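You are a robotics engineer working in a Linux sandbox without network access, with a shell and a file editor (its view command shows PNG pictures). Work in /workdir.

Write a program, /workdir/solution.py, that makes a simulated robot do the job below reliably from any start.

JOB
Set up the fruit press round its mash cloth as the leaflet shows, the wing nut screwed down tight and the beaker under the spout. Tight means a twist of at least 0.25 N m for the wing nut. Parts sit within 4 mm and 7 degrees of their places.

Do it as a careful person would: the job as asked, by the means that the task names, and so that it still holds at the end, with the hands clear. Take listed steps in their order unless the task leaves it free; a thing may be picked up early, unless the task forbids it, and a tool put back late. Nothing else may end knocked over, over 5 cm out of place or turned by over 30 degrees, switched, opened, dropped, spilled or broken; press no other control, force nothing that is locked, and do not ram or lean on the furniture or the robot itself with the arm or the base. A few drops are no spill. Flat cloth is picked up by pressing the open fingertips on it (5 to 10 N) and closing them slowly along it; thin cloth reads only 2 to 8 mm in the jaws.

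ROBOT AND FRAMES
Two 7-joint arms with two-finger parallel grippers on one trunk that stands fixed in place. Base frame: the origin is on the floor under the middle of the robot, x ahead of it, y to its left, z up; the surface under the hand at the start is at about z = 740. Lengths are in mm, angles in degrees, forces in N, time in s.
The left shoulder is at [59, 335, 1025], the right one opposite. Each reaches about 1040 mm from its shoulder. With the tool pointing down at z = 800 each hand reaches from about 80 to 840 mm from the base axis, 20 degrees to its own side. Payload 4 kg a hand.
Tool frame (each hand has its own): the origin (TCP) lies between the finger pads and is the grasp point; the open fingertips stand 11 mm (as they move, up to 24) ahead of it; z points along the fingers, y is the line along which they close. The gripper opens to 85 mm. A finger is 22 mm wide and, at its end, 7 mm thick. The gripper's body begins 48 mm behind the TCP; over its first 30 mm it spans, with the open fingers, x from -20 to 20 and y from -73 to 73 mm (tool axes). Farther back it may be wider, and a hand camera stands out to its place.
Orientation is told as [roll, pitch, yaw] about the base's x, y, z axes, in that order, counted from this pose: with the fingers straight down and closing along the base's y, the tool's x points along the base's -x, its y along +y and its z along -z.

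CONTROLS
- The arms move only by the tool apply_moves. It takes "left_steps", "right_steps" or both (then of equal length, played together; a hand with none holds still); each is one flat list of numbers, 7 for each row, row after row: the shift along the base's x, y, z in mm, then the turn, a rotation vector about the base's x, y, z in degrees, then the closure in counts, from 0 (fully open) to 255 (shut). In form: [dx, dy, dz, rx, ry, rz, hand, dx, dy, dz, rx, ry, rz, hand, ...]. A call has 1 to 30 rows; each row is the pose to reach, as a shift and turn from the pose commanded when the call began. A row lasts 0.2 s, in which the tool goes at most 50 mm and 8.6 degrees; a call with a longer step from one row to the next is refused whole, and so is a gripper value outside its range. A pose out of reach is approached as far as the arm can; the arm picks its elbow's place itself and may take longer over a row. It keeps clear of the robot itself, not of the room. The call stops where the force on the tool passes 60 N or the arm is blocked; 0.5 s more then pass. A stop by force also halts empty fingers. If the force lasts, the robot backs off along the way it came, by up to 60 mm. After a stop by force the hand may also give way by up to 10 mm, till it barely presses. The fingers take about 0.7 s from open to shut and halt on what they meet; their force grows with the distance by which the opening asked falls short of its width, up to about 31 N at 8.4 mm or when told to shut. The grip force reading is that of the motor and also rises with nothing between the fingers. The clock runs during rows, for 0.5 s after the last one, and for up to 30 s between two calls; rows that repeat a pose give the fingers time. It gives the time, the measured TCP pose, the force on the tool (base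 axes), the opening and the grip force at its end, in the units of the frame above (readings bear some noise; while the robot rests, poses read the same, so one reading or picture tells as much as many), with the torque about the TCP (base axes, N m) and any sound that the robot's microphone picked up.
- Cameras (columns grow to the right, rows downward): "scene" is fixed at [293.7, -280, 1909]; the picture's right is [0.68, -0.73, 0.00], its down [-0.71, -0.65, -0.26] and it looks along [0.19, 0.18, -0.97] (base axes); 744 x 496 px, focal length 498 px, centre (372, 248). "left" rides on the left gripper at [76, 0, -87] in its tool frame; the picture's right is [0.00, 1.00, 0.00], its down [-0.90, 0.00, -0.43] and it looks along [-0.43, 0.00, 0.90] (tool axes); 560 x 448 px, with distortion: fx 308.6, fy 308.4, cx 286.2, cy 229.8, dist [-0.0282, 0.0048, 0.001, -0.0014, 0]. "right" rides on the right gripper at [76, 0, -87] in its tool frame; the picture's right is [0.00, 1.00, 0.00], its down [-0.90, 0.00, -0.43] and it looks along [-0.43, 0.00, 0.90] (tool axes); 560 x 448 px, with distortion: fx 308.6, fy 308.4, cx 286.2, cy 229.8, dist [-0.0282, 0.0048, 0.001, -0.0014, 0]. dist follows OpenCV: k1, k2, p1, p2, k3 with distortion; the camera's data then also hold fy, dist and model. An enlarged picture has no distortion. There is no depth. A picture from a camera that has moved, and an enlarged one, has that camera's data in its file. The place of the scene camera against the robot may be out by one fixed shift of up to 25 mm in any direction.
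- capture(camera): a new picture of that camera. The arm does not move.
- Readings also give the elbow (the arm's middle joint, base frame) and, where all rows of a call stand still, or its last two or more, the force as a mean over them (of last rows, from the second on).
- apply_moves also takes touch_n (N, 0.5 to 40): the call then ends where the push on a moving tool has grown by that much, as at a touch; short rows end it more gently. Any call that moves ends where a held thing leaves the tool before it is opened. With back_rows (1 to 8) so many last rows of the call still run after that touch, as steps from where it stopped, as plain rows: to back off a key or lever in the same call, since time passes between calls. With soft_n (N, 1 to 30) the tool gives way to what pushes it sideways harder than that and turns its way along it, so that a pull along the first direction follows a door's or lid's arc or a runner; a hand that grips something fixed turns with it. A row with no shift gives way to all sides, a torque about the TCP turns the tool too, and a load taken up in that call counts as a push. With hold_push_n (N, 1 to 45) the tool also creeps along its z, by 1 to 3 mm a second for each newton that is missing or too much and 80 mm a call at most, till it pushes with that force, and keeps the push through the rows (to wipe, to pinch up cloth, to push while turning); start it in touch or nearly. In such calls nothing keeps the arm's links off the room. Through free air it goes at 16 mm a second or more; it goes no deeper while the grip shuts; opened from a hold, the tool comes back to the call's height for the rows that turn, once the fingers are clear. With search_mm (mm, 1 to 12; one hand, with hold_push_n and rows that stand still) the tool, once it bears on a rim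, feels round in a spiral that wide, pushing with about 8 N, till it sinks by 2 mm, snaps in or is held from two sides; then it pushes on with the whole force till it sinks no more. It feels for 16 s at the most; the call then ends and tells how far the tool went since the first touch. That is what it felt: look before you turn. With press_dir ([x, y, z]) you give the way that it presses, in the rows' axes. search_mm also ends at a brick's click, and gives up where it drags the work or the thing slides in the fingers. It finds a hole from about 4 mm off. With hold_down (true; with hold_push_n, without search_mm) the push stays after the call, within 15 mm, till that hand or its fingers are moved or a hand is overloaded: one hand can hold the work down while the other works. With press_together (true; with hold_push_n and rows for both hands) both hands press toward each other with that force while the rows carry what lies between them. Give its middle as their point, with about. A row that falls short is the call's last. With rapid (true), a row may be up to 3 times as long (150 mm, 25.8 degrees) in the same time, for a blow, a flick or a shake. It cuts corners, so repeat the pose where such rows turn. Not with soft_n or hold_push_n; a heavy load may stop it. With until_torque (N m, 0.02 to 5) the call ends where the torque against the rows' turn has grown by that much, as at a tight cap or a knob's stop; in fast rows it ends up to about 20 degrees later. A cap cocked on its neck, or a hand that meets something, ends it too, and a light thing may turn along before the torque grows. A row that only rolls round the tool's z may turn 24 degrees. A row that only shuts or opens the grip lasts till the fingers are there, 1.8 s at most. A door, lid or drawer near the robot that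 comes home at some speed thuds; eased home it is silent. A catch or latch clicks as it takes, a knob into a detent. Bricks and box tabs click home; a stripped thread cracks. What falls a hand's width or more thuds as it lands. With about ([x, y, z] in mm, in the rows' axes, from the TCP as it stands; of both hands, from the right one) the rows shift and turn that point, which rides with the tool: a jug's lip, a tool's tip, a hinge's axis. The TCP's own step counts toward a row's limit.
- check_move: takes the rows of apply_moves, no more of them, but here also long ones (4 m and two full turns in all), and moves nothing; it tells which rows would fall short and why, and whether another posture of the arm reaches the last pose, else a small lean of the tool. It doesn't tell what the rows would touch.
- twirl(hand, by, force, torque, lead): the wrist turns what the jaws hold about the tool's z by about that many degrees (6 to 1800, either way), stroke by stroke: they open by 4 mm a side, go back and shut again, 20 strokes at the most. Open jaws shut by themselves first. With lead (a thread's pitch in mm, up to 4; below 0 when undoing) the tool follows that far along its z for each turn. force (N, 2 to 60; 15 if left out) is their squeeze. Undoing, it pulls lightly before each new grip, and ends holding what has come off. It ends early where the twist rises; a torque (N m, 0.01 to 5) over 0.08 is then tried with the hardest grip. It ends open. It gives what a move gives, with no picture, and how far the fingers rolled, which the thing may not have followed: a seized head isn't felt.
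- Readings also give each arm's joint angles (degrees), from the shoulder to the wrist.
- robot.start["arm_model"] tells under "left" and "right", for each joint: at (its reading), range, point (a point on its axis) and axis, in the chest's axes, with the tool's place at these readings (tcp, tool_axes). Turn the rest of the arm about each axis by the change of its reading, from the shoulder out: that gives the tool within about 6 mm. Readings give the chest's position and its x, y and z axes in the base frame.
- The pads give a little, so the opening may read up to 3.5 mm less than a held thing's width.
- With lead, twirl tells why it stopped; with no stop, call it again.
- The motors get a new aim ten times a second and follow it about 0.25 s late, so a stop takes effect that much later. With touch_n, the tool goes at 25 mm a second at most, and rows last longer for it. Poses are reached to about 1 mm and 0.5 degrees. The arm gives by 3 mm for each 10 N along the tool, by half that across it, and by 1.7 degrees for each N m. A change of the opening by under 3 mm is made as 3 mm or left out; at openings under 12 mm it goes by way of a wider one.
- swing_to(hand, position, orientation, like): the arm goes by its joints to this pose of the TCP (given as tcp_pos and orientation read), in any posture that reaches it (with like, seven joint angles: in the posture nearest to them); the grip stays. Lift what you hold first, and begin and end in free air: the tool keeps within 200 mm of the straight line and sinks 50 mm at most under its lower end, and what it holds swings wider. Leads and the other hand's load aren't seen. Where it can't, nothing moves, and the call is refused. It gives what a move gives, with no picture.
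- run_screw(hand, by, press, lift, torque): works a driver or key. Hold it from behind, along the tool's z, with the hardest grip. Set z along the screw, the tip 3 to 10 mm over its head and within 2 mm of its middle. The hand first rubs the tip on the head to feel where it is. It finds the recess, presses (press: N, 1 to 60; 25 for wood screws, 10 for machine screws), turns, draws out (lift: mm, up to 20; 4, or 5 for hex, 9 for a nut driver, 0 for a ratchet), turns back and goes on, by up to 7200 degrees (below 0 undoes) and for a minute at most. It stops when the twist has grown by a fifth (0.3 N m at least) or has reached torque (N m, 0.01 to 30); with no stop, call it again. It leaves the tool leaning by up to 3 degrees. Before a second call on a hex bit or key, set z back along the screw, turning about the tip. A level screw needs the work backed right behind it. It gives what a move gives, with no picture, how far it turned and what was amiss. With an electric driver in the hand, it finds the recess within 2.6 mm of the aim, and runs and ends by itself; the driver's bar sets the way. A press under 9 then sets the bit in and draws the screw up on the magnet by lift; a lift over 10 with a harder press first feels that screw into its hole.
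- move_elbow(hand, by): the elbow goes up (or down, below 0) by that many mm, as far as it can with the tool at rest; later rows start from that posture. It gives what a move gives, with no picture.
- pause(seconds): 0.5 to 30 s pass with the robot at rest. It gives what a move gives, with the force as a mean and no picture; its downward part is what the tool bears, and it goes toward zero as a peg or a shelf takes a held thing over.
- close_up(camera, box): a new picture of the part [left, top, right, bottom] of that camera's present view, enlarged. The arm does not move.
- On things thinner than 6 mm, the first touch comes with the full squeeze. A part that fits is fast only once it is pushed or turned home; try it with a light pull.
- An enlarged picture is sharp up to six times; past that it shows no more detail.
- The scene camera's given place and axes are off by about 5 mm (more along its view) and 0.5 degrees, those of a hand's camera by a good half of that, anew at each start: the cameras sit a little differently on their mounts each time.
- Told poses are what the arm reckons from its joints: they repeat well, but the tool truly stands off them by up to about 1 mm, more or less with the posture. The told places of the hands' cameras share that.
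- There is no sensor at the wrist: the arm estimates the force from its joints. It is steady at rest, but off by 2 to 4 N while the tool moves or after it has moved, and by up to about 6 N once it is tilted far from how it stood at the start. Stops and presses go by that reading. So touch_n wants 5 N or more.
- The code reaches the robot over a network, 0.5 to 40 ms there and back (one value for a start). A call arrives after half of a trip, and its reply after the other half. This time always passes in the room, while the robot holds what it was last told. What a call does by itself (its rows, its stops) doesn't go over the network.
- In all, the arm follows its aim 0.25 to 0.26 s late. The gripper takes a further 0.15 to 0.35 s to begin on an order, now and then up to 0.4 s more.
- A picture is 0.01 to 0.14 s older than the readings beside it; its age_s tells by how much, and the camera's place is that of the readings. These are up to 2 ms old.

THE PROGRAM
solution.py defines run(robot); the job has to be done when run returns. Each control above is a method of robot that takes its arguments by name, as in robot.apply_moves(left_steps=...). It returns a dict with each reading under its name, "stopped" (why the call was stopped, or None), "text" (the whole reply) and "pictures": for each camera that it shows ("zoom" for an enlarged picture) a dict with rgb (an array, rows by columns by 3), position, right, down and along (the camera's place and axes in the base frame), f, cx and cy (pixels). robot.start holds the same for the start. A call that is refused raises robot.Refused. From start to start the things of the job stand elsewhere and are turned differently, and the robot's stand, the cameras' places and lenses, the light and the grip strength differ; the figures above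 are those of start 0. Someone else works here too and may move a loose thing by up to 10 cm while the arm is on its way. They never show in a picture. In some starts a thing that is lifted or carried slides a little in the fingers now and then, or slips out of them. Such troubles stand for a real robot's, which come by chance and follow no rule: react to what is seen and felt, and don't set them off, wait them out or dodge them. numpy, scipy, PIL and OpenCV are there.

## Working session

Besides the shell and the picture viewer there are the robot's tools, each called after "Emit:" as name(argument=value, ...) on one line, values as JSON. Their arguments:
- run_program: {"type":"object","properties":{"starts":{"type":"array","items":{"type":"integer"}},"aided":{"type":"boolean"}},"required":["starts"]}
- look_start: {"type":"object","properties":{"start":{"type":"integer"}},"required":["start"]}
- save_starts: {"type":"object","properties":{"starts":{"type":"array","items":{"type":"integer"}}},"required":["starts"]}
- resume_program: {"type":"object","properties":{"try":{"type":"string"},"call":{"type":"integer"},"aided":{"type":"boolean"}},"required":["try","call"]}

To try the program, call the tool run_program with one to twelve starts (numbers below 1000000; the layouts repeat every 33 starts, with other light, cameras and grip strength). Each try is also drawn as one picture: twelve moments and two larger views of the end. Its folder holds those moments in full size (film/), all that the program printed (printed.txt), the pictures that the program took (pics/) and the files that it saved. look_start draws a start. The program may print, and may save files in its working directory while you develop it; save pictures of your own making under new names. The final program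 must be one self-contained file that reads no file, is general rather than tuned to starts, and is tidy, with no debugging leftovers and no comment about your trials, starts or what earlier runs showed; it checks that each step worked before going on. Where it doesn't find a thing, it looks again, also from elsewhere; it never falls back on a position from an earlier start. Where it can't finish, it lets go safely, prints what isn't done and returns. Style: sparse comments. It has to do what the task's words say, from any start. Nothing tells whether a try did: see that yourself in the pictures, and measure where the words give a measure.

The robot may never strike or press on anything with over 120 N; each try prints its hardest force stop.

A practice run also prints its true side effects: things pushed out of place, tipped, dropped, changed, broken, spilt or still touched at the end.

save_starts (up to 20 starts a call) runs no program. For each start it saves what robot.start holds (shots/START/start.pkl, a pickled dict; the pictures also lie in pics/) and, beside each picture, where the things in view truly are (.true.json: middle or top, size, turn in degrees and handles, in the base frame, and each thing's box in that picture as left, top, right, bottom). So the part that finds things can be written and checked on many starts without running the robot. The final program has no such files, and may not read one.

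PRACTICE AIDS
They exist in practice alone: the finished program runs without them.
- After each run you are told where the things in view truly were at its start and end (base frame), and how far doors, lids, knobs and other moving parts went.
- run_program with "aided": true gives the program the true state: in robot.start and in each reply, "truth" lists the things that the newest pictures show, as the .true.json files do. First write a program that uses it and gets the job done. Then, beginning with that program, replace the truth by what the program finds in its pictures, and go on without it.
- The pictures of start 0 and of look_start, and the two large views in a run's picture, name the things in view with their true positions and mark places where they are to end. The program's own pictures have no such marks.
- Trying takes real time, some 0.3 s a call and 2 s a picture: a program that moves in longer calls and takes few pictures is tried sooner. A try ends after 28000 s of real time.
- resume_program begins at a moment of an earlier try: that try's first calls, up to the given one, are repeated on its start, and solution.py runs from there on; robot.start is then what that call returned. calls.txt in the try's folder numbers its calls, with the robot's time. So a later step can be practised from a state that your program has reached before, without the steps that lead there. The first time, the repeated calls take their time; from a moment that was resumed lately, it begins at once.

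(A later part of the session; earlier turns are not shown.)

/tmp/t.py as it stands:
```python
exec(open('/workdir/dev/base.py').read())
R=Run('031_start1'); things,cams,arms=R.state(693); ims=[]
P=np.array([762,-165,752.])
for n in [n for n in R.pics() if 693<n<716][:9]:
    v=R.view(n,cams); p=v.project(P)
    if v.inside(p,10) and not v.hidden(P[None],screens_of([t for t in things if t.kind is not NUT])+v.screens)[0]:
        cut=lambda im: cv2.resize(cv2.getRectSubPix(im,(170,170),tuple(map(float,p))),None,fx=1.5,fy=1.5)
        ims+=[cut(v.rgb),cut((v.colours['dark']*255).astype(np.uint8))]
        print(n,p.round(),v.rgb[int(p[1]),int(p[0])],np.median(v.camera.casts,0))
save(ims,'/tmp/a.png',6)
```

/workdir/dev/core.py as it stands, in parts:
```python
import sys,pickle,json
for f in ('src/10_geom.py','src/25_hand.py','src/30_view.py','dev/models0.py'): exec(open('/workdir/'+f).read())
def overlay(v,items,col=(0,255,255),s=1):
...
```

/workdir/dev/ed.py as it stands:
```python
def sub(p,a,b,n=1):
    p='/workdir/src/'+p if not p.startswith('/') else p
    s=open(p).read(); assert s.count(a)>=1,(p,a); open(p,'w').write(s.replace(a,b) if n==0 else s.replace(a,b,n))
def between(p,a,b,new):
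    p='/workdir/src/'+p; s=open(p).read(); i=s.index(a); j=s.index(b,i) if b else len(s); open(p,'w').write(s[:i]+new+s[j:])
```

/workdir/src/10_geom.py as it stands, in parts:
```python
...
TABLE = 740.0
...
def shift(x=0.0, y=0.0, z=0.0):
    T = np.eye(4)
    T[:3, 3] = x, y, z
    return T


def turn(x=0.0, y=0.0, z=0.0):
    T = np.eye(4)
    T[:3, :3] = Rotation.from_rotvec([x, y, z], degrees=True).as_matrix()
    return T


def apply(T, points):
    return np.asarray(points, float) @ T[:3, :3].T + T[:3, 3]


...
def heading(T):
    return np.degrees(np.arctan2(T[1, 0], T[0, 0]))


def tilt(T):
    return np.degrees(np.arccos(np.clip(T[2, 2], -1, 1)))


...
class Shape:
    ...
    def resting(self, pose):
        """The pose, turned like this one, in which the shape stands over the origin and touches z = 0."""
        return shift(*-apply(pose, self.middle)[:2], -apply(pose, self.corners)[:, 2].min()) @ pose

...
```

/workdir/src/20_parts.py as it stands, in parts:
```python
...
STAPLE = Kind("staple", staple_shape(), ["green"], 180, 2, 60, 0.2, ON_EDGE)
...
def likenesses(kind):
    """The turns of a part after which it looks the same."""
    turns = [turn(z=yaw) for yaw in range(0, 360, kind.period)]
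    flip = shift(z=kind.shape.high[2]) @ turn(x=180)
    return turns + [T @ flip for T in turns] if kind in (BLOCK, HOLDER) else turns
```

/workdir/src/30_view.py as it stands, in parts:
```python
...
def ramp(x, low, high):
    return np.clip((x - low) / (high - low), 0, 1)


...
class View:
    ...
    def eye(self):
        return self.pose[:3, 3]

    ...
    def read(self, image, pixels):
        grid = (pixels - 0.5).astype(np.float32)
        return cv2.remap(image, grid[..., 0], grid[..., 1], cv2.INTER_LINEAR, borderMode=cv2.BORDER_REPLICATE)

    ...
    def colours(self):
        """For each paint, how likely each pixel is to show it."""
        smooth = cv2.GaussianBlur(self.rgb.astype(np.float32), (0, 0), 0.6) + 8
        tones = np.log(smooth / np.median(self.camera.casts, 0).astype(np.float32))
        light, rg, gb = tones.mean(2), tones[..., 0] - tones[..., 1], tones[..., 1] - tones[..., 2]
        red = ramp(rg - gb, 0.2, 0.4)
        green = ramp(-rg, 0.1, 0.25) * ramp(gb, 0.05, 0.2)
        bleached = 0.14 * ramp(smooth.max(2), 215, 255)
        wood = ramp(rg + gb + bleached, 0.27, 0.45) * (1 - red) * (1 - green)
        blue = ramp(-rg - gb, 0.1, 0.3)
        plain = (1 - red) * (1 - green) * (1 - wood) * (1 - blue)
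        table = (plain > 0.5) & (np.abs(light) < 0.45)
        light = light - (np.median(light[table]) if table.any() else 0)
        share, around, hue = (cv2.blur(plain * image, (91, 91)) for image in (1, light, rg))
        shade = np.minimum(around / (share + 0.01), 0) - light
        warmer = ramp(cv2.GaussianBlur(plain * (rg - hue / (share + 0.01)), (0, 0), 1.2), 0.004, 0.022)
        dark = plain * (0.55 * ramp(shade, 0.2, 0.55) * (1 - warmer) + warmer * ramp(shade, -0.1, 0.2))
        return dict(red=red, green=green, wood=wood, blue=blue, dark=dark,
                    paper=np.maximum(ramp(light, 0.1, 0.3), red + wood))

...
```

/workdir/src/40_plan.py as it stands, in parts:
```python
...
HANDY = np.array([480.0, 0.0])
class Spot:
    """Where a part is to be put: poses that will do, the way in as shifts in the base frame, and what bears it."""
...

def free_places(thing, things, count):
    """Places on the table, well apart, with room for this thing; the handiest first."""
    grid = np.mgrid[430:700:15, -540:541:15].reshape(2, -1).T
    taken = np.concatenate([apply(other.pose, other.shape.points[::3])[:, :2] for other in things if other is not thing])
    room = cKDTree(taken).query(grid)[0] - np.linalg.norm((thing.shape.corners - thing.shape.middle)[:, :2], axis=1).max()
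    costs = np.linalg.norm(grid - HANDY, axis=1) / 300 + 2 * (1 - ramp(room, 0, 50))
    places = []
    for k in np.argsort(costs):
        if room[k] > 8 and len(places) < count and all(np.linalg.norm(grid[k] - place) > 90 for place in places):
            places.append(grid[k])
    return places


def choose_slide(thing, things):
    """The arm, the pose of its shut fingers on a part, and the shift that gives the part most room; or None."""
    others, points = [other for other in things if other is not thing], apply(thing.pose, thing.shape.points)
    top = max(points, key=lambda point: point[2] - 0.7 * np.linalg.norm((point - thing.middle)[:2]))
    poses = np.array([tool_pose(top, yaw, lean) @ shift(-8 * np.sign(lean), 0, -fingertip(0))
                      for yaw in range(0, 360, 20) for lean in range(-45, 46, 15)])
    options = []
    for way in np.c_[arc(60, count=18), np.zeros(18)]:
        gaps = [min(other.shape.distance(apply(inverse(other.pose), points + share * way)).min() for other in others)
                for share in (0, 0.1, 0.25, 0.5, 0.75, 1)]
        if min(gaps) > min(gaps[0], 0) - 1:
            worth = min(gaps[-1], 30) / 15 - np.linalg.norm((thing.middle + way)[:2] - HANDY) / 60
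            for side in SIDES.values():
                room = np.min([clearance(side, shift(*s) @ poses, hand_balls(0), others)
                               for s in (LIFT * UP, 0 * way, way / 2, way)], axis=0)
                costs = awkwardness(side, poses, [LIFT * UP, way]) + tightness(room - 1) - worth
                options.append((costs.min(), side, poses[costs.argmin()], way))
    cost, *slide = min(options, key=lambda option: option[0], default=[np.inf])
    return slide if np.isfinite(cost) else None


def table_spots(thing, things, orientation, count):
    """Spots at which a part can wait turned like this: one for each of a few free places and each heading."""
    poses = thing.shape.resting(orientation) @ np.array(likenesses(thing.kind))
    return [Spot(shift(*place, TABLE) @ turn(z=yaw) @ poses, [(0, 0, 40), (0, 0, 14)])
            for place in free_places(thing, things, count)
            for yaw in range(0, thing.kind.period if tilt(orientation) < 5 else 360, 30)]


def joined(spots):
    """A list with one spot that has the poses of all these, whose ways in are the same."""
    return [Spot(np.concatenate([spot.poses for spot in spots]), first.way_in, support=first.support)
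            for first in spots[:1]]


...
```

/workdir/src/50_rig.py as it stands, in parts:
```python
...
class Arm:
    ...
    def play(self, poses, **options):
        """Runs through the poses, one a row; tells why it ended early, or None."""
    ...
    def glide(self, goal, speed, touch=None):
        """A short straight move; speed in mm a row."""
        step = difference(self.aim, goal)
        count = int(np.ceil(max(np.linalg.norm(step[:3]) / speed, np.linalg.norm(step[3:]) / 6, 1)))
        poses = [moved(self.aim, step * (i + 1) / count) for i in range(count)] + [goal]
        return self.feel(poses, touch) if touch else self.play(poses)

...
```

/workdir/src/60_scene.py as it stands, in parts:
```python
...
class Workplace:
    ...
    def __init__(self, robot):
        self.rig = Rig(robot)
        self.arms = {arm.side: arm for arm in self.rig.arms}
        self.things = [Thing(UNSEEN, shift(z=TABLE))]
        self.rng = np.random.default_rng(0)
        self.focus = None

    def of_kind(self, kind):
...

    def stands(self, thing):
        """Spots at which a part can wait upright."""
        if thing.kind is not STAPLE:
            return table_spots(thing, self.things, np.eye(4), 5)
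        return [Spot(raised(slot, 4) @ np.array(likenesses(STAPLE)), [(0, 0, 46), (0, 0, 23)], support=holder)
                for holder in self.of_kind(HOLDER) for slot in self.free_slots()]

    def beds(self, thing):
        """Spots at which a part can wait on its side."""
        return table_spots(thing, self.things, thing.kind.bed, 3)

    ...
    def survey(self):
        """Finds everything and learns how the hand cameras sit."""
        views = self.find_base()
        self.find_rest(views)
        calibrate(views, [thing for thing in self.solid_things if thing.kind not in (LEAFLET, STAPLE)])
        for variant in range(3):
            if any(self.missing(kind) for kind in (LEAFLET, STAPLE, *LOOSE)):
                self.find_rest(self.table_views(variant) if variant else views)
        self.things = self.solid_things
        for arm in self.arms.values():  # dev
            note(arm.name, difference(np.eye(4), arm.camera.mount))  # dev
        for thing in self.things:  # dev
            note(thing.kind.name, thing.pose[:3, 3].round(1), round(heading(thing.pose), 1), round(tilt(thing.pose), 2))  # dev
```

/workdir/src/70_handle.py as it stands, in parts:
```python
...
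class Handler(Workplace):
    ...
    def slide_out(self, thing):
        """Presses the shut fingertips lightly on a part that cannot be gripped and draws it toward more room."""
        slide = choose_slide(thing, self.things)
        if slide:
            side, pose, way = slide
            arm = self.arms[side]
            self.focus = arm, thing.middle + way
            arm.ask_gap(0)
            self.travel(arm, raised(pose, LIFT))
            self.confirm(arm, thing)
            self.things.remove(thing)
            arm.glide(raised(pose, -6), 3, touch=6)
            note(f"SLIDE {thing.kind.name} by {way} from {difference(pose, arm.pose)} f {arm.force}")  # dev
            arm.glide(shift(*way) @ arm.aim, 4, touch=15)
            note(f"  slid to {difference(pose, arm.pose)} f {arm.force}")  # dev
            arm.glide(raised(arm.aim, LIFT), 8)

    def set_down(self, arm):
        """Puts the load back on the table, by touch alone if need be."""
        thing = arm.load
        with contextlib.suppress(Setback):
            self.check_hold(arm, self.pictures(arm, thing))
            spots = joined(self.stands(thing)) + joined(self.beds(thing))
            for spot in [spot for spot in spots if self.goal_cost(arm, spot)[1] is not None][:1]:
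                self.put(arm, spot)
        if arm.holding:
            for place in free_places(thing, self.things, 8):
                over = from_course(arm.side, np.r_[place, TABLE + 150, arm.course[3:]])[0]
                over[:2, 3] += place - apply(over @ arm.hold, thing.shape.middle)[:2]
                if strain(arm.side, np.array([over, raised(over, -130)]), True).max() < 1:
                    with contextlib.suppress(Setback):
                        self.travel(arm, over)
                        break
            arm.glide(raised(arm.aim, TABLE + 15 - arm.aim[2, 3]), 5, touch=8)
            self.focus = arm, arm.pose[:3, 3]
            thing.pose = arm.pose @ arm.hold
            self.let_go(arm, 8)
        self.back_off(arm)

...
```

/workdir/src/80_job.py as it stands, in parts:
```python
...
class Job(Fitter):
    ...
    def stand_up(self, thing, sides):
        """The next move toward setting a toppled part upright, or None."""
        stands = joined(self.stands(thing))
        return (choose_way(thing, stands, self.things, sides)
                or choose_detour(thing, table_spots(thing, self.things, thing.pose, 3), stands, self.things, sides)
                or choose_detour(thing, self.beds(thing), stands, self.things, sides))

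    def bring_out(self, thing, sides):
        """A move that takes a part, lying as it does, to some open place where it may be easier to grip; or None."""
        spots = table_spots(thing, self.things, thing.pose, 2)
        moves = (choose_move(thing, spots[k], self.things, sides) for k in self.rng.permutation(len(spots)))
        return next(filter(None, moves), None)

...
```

View /tmp/a.png

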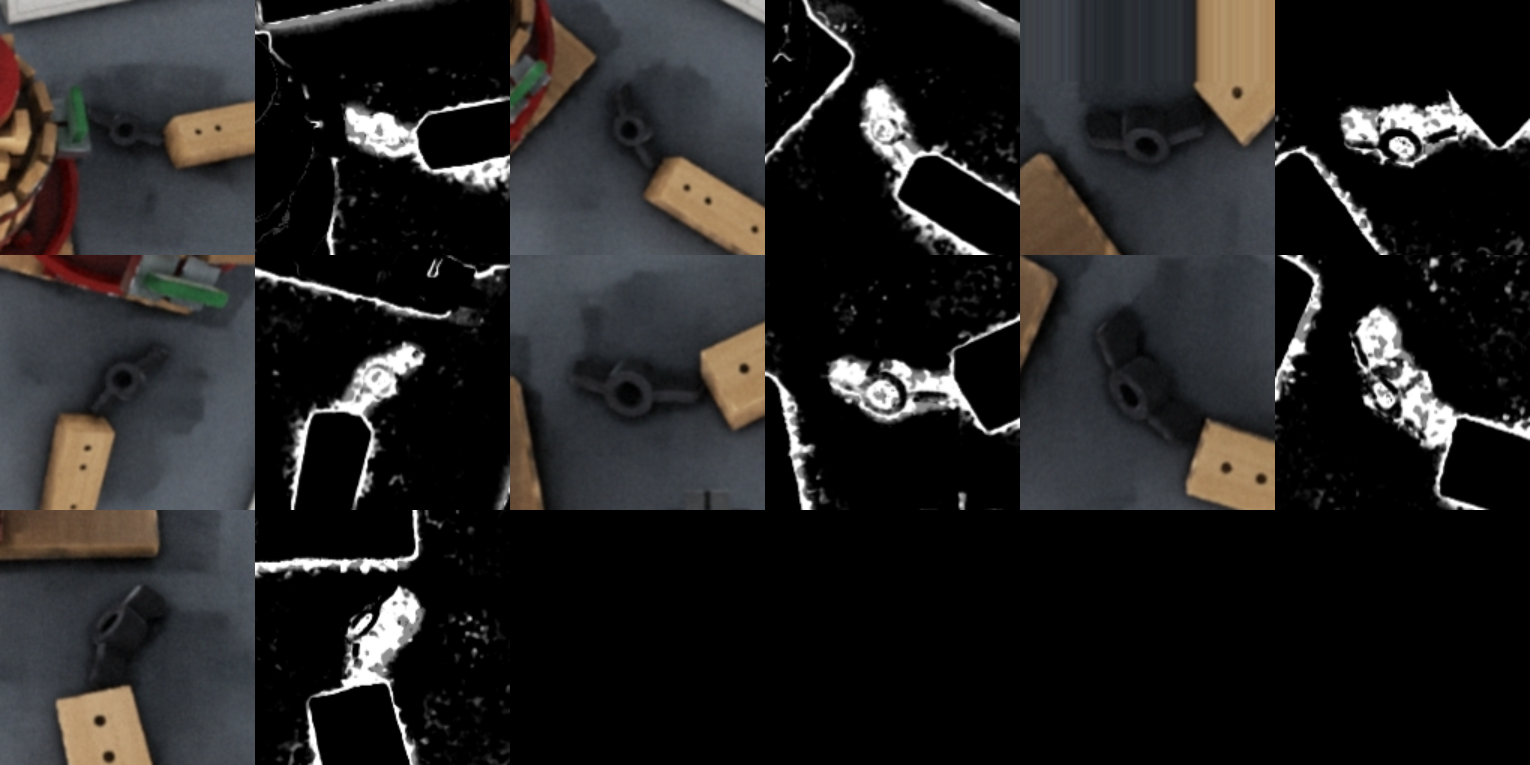

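```bash
cd /workdir && cat > /tmp/e.py <<'EOF'
exec(open('/workdir/dev/ed.py').read())
sub('30_view.py','''        warmer = ramp(cv2.GaussianBlur(plain * (rg - hue / (share + 0.01)), (0, 0), 1.2), 0.004, 0.022)
''','''        warmer = ramp(cv2.GaussianBlur(plain * (rg - hue / (share + 0.01)), (0, 0), 1.2), 0.004, 0.022)
        warmer *= ramp(-cv2.GaussianBlur((red + wood) * ramp(light, -0.9, -0.5), (0, 0), 3), -0.1, -0.02)
''')
between('40_plan.py','def free_places(','def choose_slide(','''def overhang(table, points):
    """How far each point is outside the part of the table that is known, given by the lines round it."""
    return (points[..., :2] @ table[:, :2].T + table[:, 2]).max(-1)


def free_places(thing, things, table, count):
    """Places on the table, well apart, with room for this thing; the handiest first."""
    grid = np.mgrid[430:730:15, -540:541:15].reshape(2, -1).T
    taken = np.concatenate([apply(other.pose, other.shape.points[::3]) for other in things if other is not thing])
    size = np.linalg.norm((thing.shape.corners - thing.shape.middle)[:, :2], axis=1).max()
    room = np.where(overhang(table, grid) < -35, cKDTree(taken[:, :2]).query(grid)[0] - size, 0)
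    costs = np.linalg.norm(grid - HANDY, axis=1) / 300 + 2 * (1 - ramp(room, 0, 50))
    places = []
    for k in np.argsort(costs):
        if room[k] > 8 and len(places) < count and all(np.linalg.norm(grid[k] - place) > 90 for place in places):
            places.append(grid[k])
    return places


''')
sub('40_plan.py','def choose_slide(thing, things):','def choose_slide(thing, things, table):')
sub('40_plan.py','''        if min(gaps) > min(gaps[0], 0) - 1:
''','''        if min(gaps) > min(gaps[0], 0) - 1 and overhang(table, thing.middle + way) < max(overhang(table, top), -35):
''')
between('40_plan.py','def table_spots(','def joined(','')
sub('60_scene.py','''        self.focus = None
''','''        self.focus = self.table = None
''')
sub('60_scene.py','''    def stands(self, thing):
        """Spots at which a part can wait upright."""
        if thing.kind is not STAPLE:
            return table_spots(thing, self.things, np.eye(4), 5)
''','''    def table_spots(self, thing, orientation, count):
        """Spots at which a part can wait turned like this: one for each of a few free places and each heading."""
        poses = thing.shape.resting(orientation) @ np.array(likenesses(thing.kind))
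        return [Spot(shift(*place, TABLE) @ turn(z=yaw) @ poses, [(0, 0, 40), (0, 0, 14)])
                for place in free_places(thing, self.things, self.table, count)
                for yaw in range(0, thing.kind.period if tilt(orientation) < 5 else 360, 30)]

    def stands(self, thing):
        """Spots at which a part can wait upright."""
        if thing.kind is not STAPLE:
            return self.table_spots(thing, np.eye(4), 5)
''')
sub('60_scene.py','table_spots(thing, self.things, thing.kind.bed, 3)','self.table_spots(thing, thing.kind.bed, 3)')
sub('60_scene.py','''        self.things = self.solid_things
''','''        self.things = self.solid_things
        self.table = outline_of(self.things)
''')
sub('40_plan.py','''def overhang(''','''def outline_of(things):
    """The lines round all that stands on the table: within them there is surely table."""
    corners = np.concatenate([apply(thing.pose, thing.shape.corners) for thing in things])
    return ConvexHull(corners[corners[:, 2] < TABLE + 5, :2]).equations


def overhang(''')
sub('40_plan.py','"""How far each point is outside the part of the table that is known, given by the lines round it."""','"""How far each point is outside the table\'s known outline."""')
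sub('70_handle.py','choose_slide(thing, self.things)','choose_slide(thing, self.things, self.table)')
sub('70_handle.py','free_places(thing, self.things, 8)','free_places(thing, self.things, self.table, 8)')
sub('70_handle.py','''            arm.glide(shift(*way) @ arm.aim, 4, touch=15)
''','''            arm.play([shift(*share * way) @ arm.aim for share in np.linspace(-0.3, 1, 26).clip(0)],
                     hold_push_n=7, press_dir=[0, 0, -1])
            arm.aim = arm.pose
''')
sub('80_job.py','table_spots(thing, self.things, thing.pose, 3)','self.table_spots(thing, thing.pose, 3)')
sub('80_job.py','table_spots(thing, self.things, thing.pose, 2)','self.table_spots(thing, thing.pose, 2)')
EOF
python /tmp/e.py; python /tmp/t.py; cat dev/res.py; grep -n "table" dev/rec.py
```

```text
696 [406. 160.] [ 7  8 10] [102.5 109.  117.5]
698 [429. 250.] [38 37 39] [102.5 109.  117.5]
703 [198.  31.] [16 16 19] [102.5 109.  117.5]
705 [420. 228.] [5 5 7] [102.5 109.  117.5]
708 [240. 190.] [43 44 50] [102.5 109.  117.5]
711 [262. 135.] [17 17 19] [102.5 109.  117.5]
714 [313. 167.] [26 26 28] [102.5 109.  117.5]
# usage: res.py RUNDIR CALL exp.py -> solution.py that resumes from that mark
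import sys,pickle,base64,zlib,subprocess
run,call,exp=sys.argv[1],int(sys.argv[2]),sys.argv[3]
m=pickle.load(open(run+'/marks.pkl','rb'))
subprocess.run(['/workdir/dev/mk.sh',exp])
open('/workdir/solution.py','a').write(f"\nFIRST_CALL={call}\nSTATE={base64.b64encode(zlib.compress(m[call][1]))!r}\n")
print(m[call][0])
```

View /tmp/a.png

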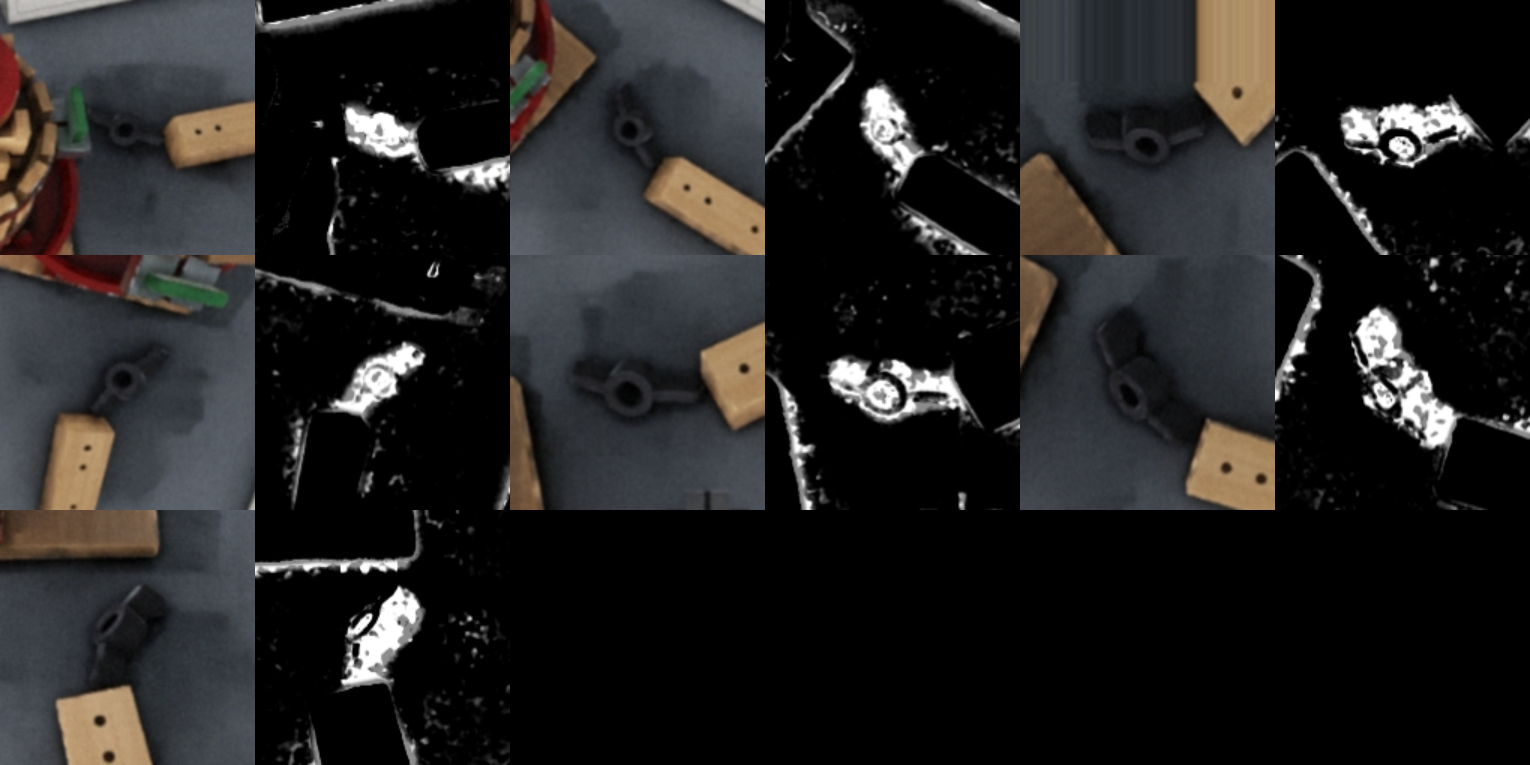

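```bash
cd /workdir; ls; ls src dev keep; wc -l src/*.py; cat dev/mk.sh; cat dev/e3.py; cat dev/rec.py; cat dev/res.py
```

```text
dev
keep
pics
runs
shots
solution.py
src
start0
dev:
b2.pkl
b3.pkl
base.py
bundle.py
calls.py
core.py
e1.py
e10.py
e2.py
e3.py
e4.py
e5.py
e6.py
e7.py
e8.py
e9.py
ed.py
lib0.py
mk.sh
models0.py
mont.py
rec.py
rect.py
res.py
rv.py
sk.py
t_cal.py
t_cal2.py
t_drops.py
t_find.py
t_hold.py
t_lying.py
t_mark.py
t_moved.py
t_plan.py
t_scores.py
t_seek.py
t_stray.py
t_survey.py
t_where.py
truth.py

keep:
src_026
src_031

src:
10_geom.py
20_parts.py
25_hand.py
30_view.py
35_fit.py
40_plan.py
45_places.py
50_rig.py
60_scene.py
70_handle.py
75_nut.py
80_job.py
   178 src/10_geom.py
   189 src/20_parts.py
   126 src/25_hand.py
   191 src/30_view.py
   387 src/35_fit.py
   371 src/40_plan.py
    47 src/45_places.py
   190 src/50_rig.py
   282 src/60_scene.py
   307 src/70_handle.py
    97 src/75_nut.py
   181 src/80_job.py
  2546 total
#!/bin/bash
# usage: mk.sh experiment.py  -> solution.py
cd /workdir; cat src/*.py dev/rec.py "$@" > solution.py
def exp(robot):
    job=Job(robot)
    if 'STATE' not in globals(): job.survey()
    job.work(); job.finish()
run=recorded(exp)
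import pickle, time, traceback, os, base64, zlib, sys
class Recorder:
    def __init__(s, robot):
        s._r=robot; s.start=robot.start; s.Refused=robot.Refused; s.t0=time.time(); s.n=0; s.put(('start',{},robot.start,0))
    def __getattr__(s, name):
        def f(**kw):
            s.n+=1
            try: r=getattr(s._r,name)(**kw)
            except s.Refused as e:
                s.put((name,kw,('refused',str(e)),time.time()-s.t0)); raise
            s.put((name,kw,r,time.time()-s.t0)); return r
        return f
    def put(s,e):
        name,kw,r,t=e
        if isinstance(r,dict) and r.get('pictures'):
            r=dict(r); P=r['pictures']={k:dict(v) for k,v in r['pictures'].items()}
            for k,v in P.items():
                f=f'p_{s.n}_{k}.png'; cv2.imwrite(f,np.asarray(v['rgb'])); v['rgb']=f
        with open('log.pkl','ab') as f: pickle.dump((name,kw,r,t),f)
KINDS={k.name:k for k in (BASE,LEAFLET,BASKET,HOLDER,BOARD,BLOCK,PLATE,BEAKER,NUT,STAPLE,UNSEEN)}
PLACES=[p for st in STEPS for p in st]
DEV={'job':None,'marks':{},'rec':None}
def state_of(job):
    T=job.things
    arms={a.name:dict(closure=a.closure,aim=a.aim,hold=a.hold,parked=a.parked,load=T.index(a.load) if a.load in T else None,
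        grip=a.grip and (a.grip.pose,a.grip.width,a.grip.cost),camera=dict(a.camera.__dict__)) for a in job.rig.arms}
    return pickle.dumps(dict(things=[(t.kind.name,t.pose,PLACES.index(t.place) if t.place else None) for t in T],arms=arms,readings={k:v for k,v in job.rig.readings.items() if k!='pictures'}))
def restore(job,blob):
    st=pickle.loads(blob); job.things=[]
    for n,T,p in st['things']:
        t=Thing(KINDS[n],T); t.place=None if p is None else PLACES[p]; job.things.append(t)
    job.rig.readings=st['readings']
    for a in job.rig.arms:
        d=dict(st['arms'][a.name]); a.camera.__dict__.update(d.pop('camera')); l=d.pop('load'); g=d.pop('grip')
        a.__dict__.update(d); a.load=None if l is None else job.things[l]; a.grip=g and Grip(*g)
def _note(*a):
    with open('notes.txt','a') as f: print(f"[{DEV['rec'].n}]",*a,file=f)
def _mark(name):
    if DEV['job'] is not None:
        DEV['marks'][DEV['rec'].n]=(name,state_of(DEV['job'])); _note('MARK',name); pickle.dump(DEV['marks'],open('marks.pkl','wb'))
def _sketch(views,things,name):
    for j,v in enumerate(views):
        s=1.5; im=cv2.resize(v.rgb,None,fx=s,fy=s,interpolation=cv2.INTER_CUBIC)
        for k,t in enumerate(things):
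            idx=v.visible(t.shape,t.pose,screens_of(things,t))
            for q in v.project(apply(t.pose,t.shape.points[idx]))*s-0.5:
                cv2.circle(im,(int(q[0]*16),int(q[1]*16)),12,(255,255,0) if k==len(things)-1 else (0,255,255),-1,cv2.LINE_AA,4)
        cv2.imwrite(f"sk_{DEV['rec'].n:03d}_{name}{j}.jpg",im[...,::-1],[1,88])
def recorded(fn):
    def run(robot):
        global note,mark,sketch
        r=DEV['rec']=Recorder(robot); r.n=globals().get('FIRST_CALL',0); note,mark,sketch=_note,_mark,_sketch
        init=Workplace.__init__
        def spy(self,robot):
            if 'STATE' in globals(): robot.start=dict(pickle.loads(zlib.decompress(base64.b64decode(STATE)))['readings'])
            init(self,robot); DEV['job']=self
            if 'STATE' in globals(): restore(self,zlib.decompress(base64.b64decode(STATE)))
        Workplace.__init__=spy
        try: fn(r)
        except Exception: traceback.print_exc(file=sys.stdout); _note(traceback.format_exc())
        finally:
    return run
# usage: res.py RUNDIR CALL exp.py -> solution.py that resumes from that mark
import sys,pickle,base64,zlib,subprocess
run,call,exp=sys.argv[1],int(sys.argv[2]),sys.argv[3]
m=pickle.load(open(run+'/marks.pkl','rb'))
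subprocess.run(['/workdir/dev/mk.sh',exp])
open('/workdir/solution.py','a').write(f"\nFIRST_CALL={call}\nSTATE={base64.b64encode(zlib.compress(m[call][1]))!r}\n")
print(m[call][0])
```

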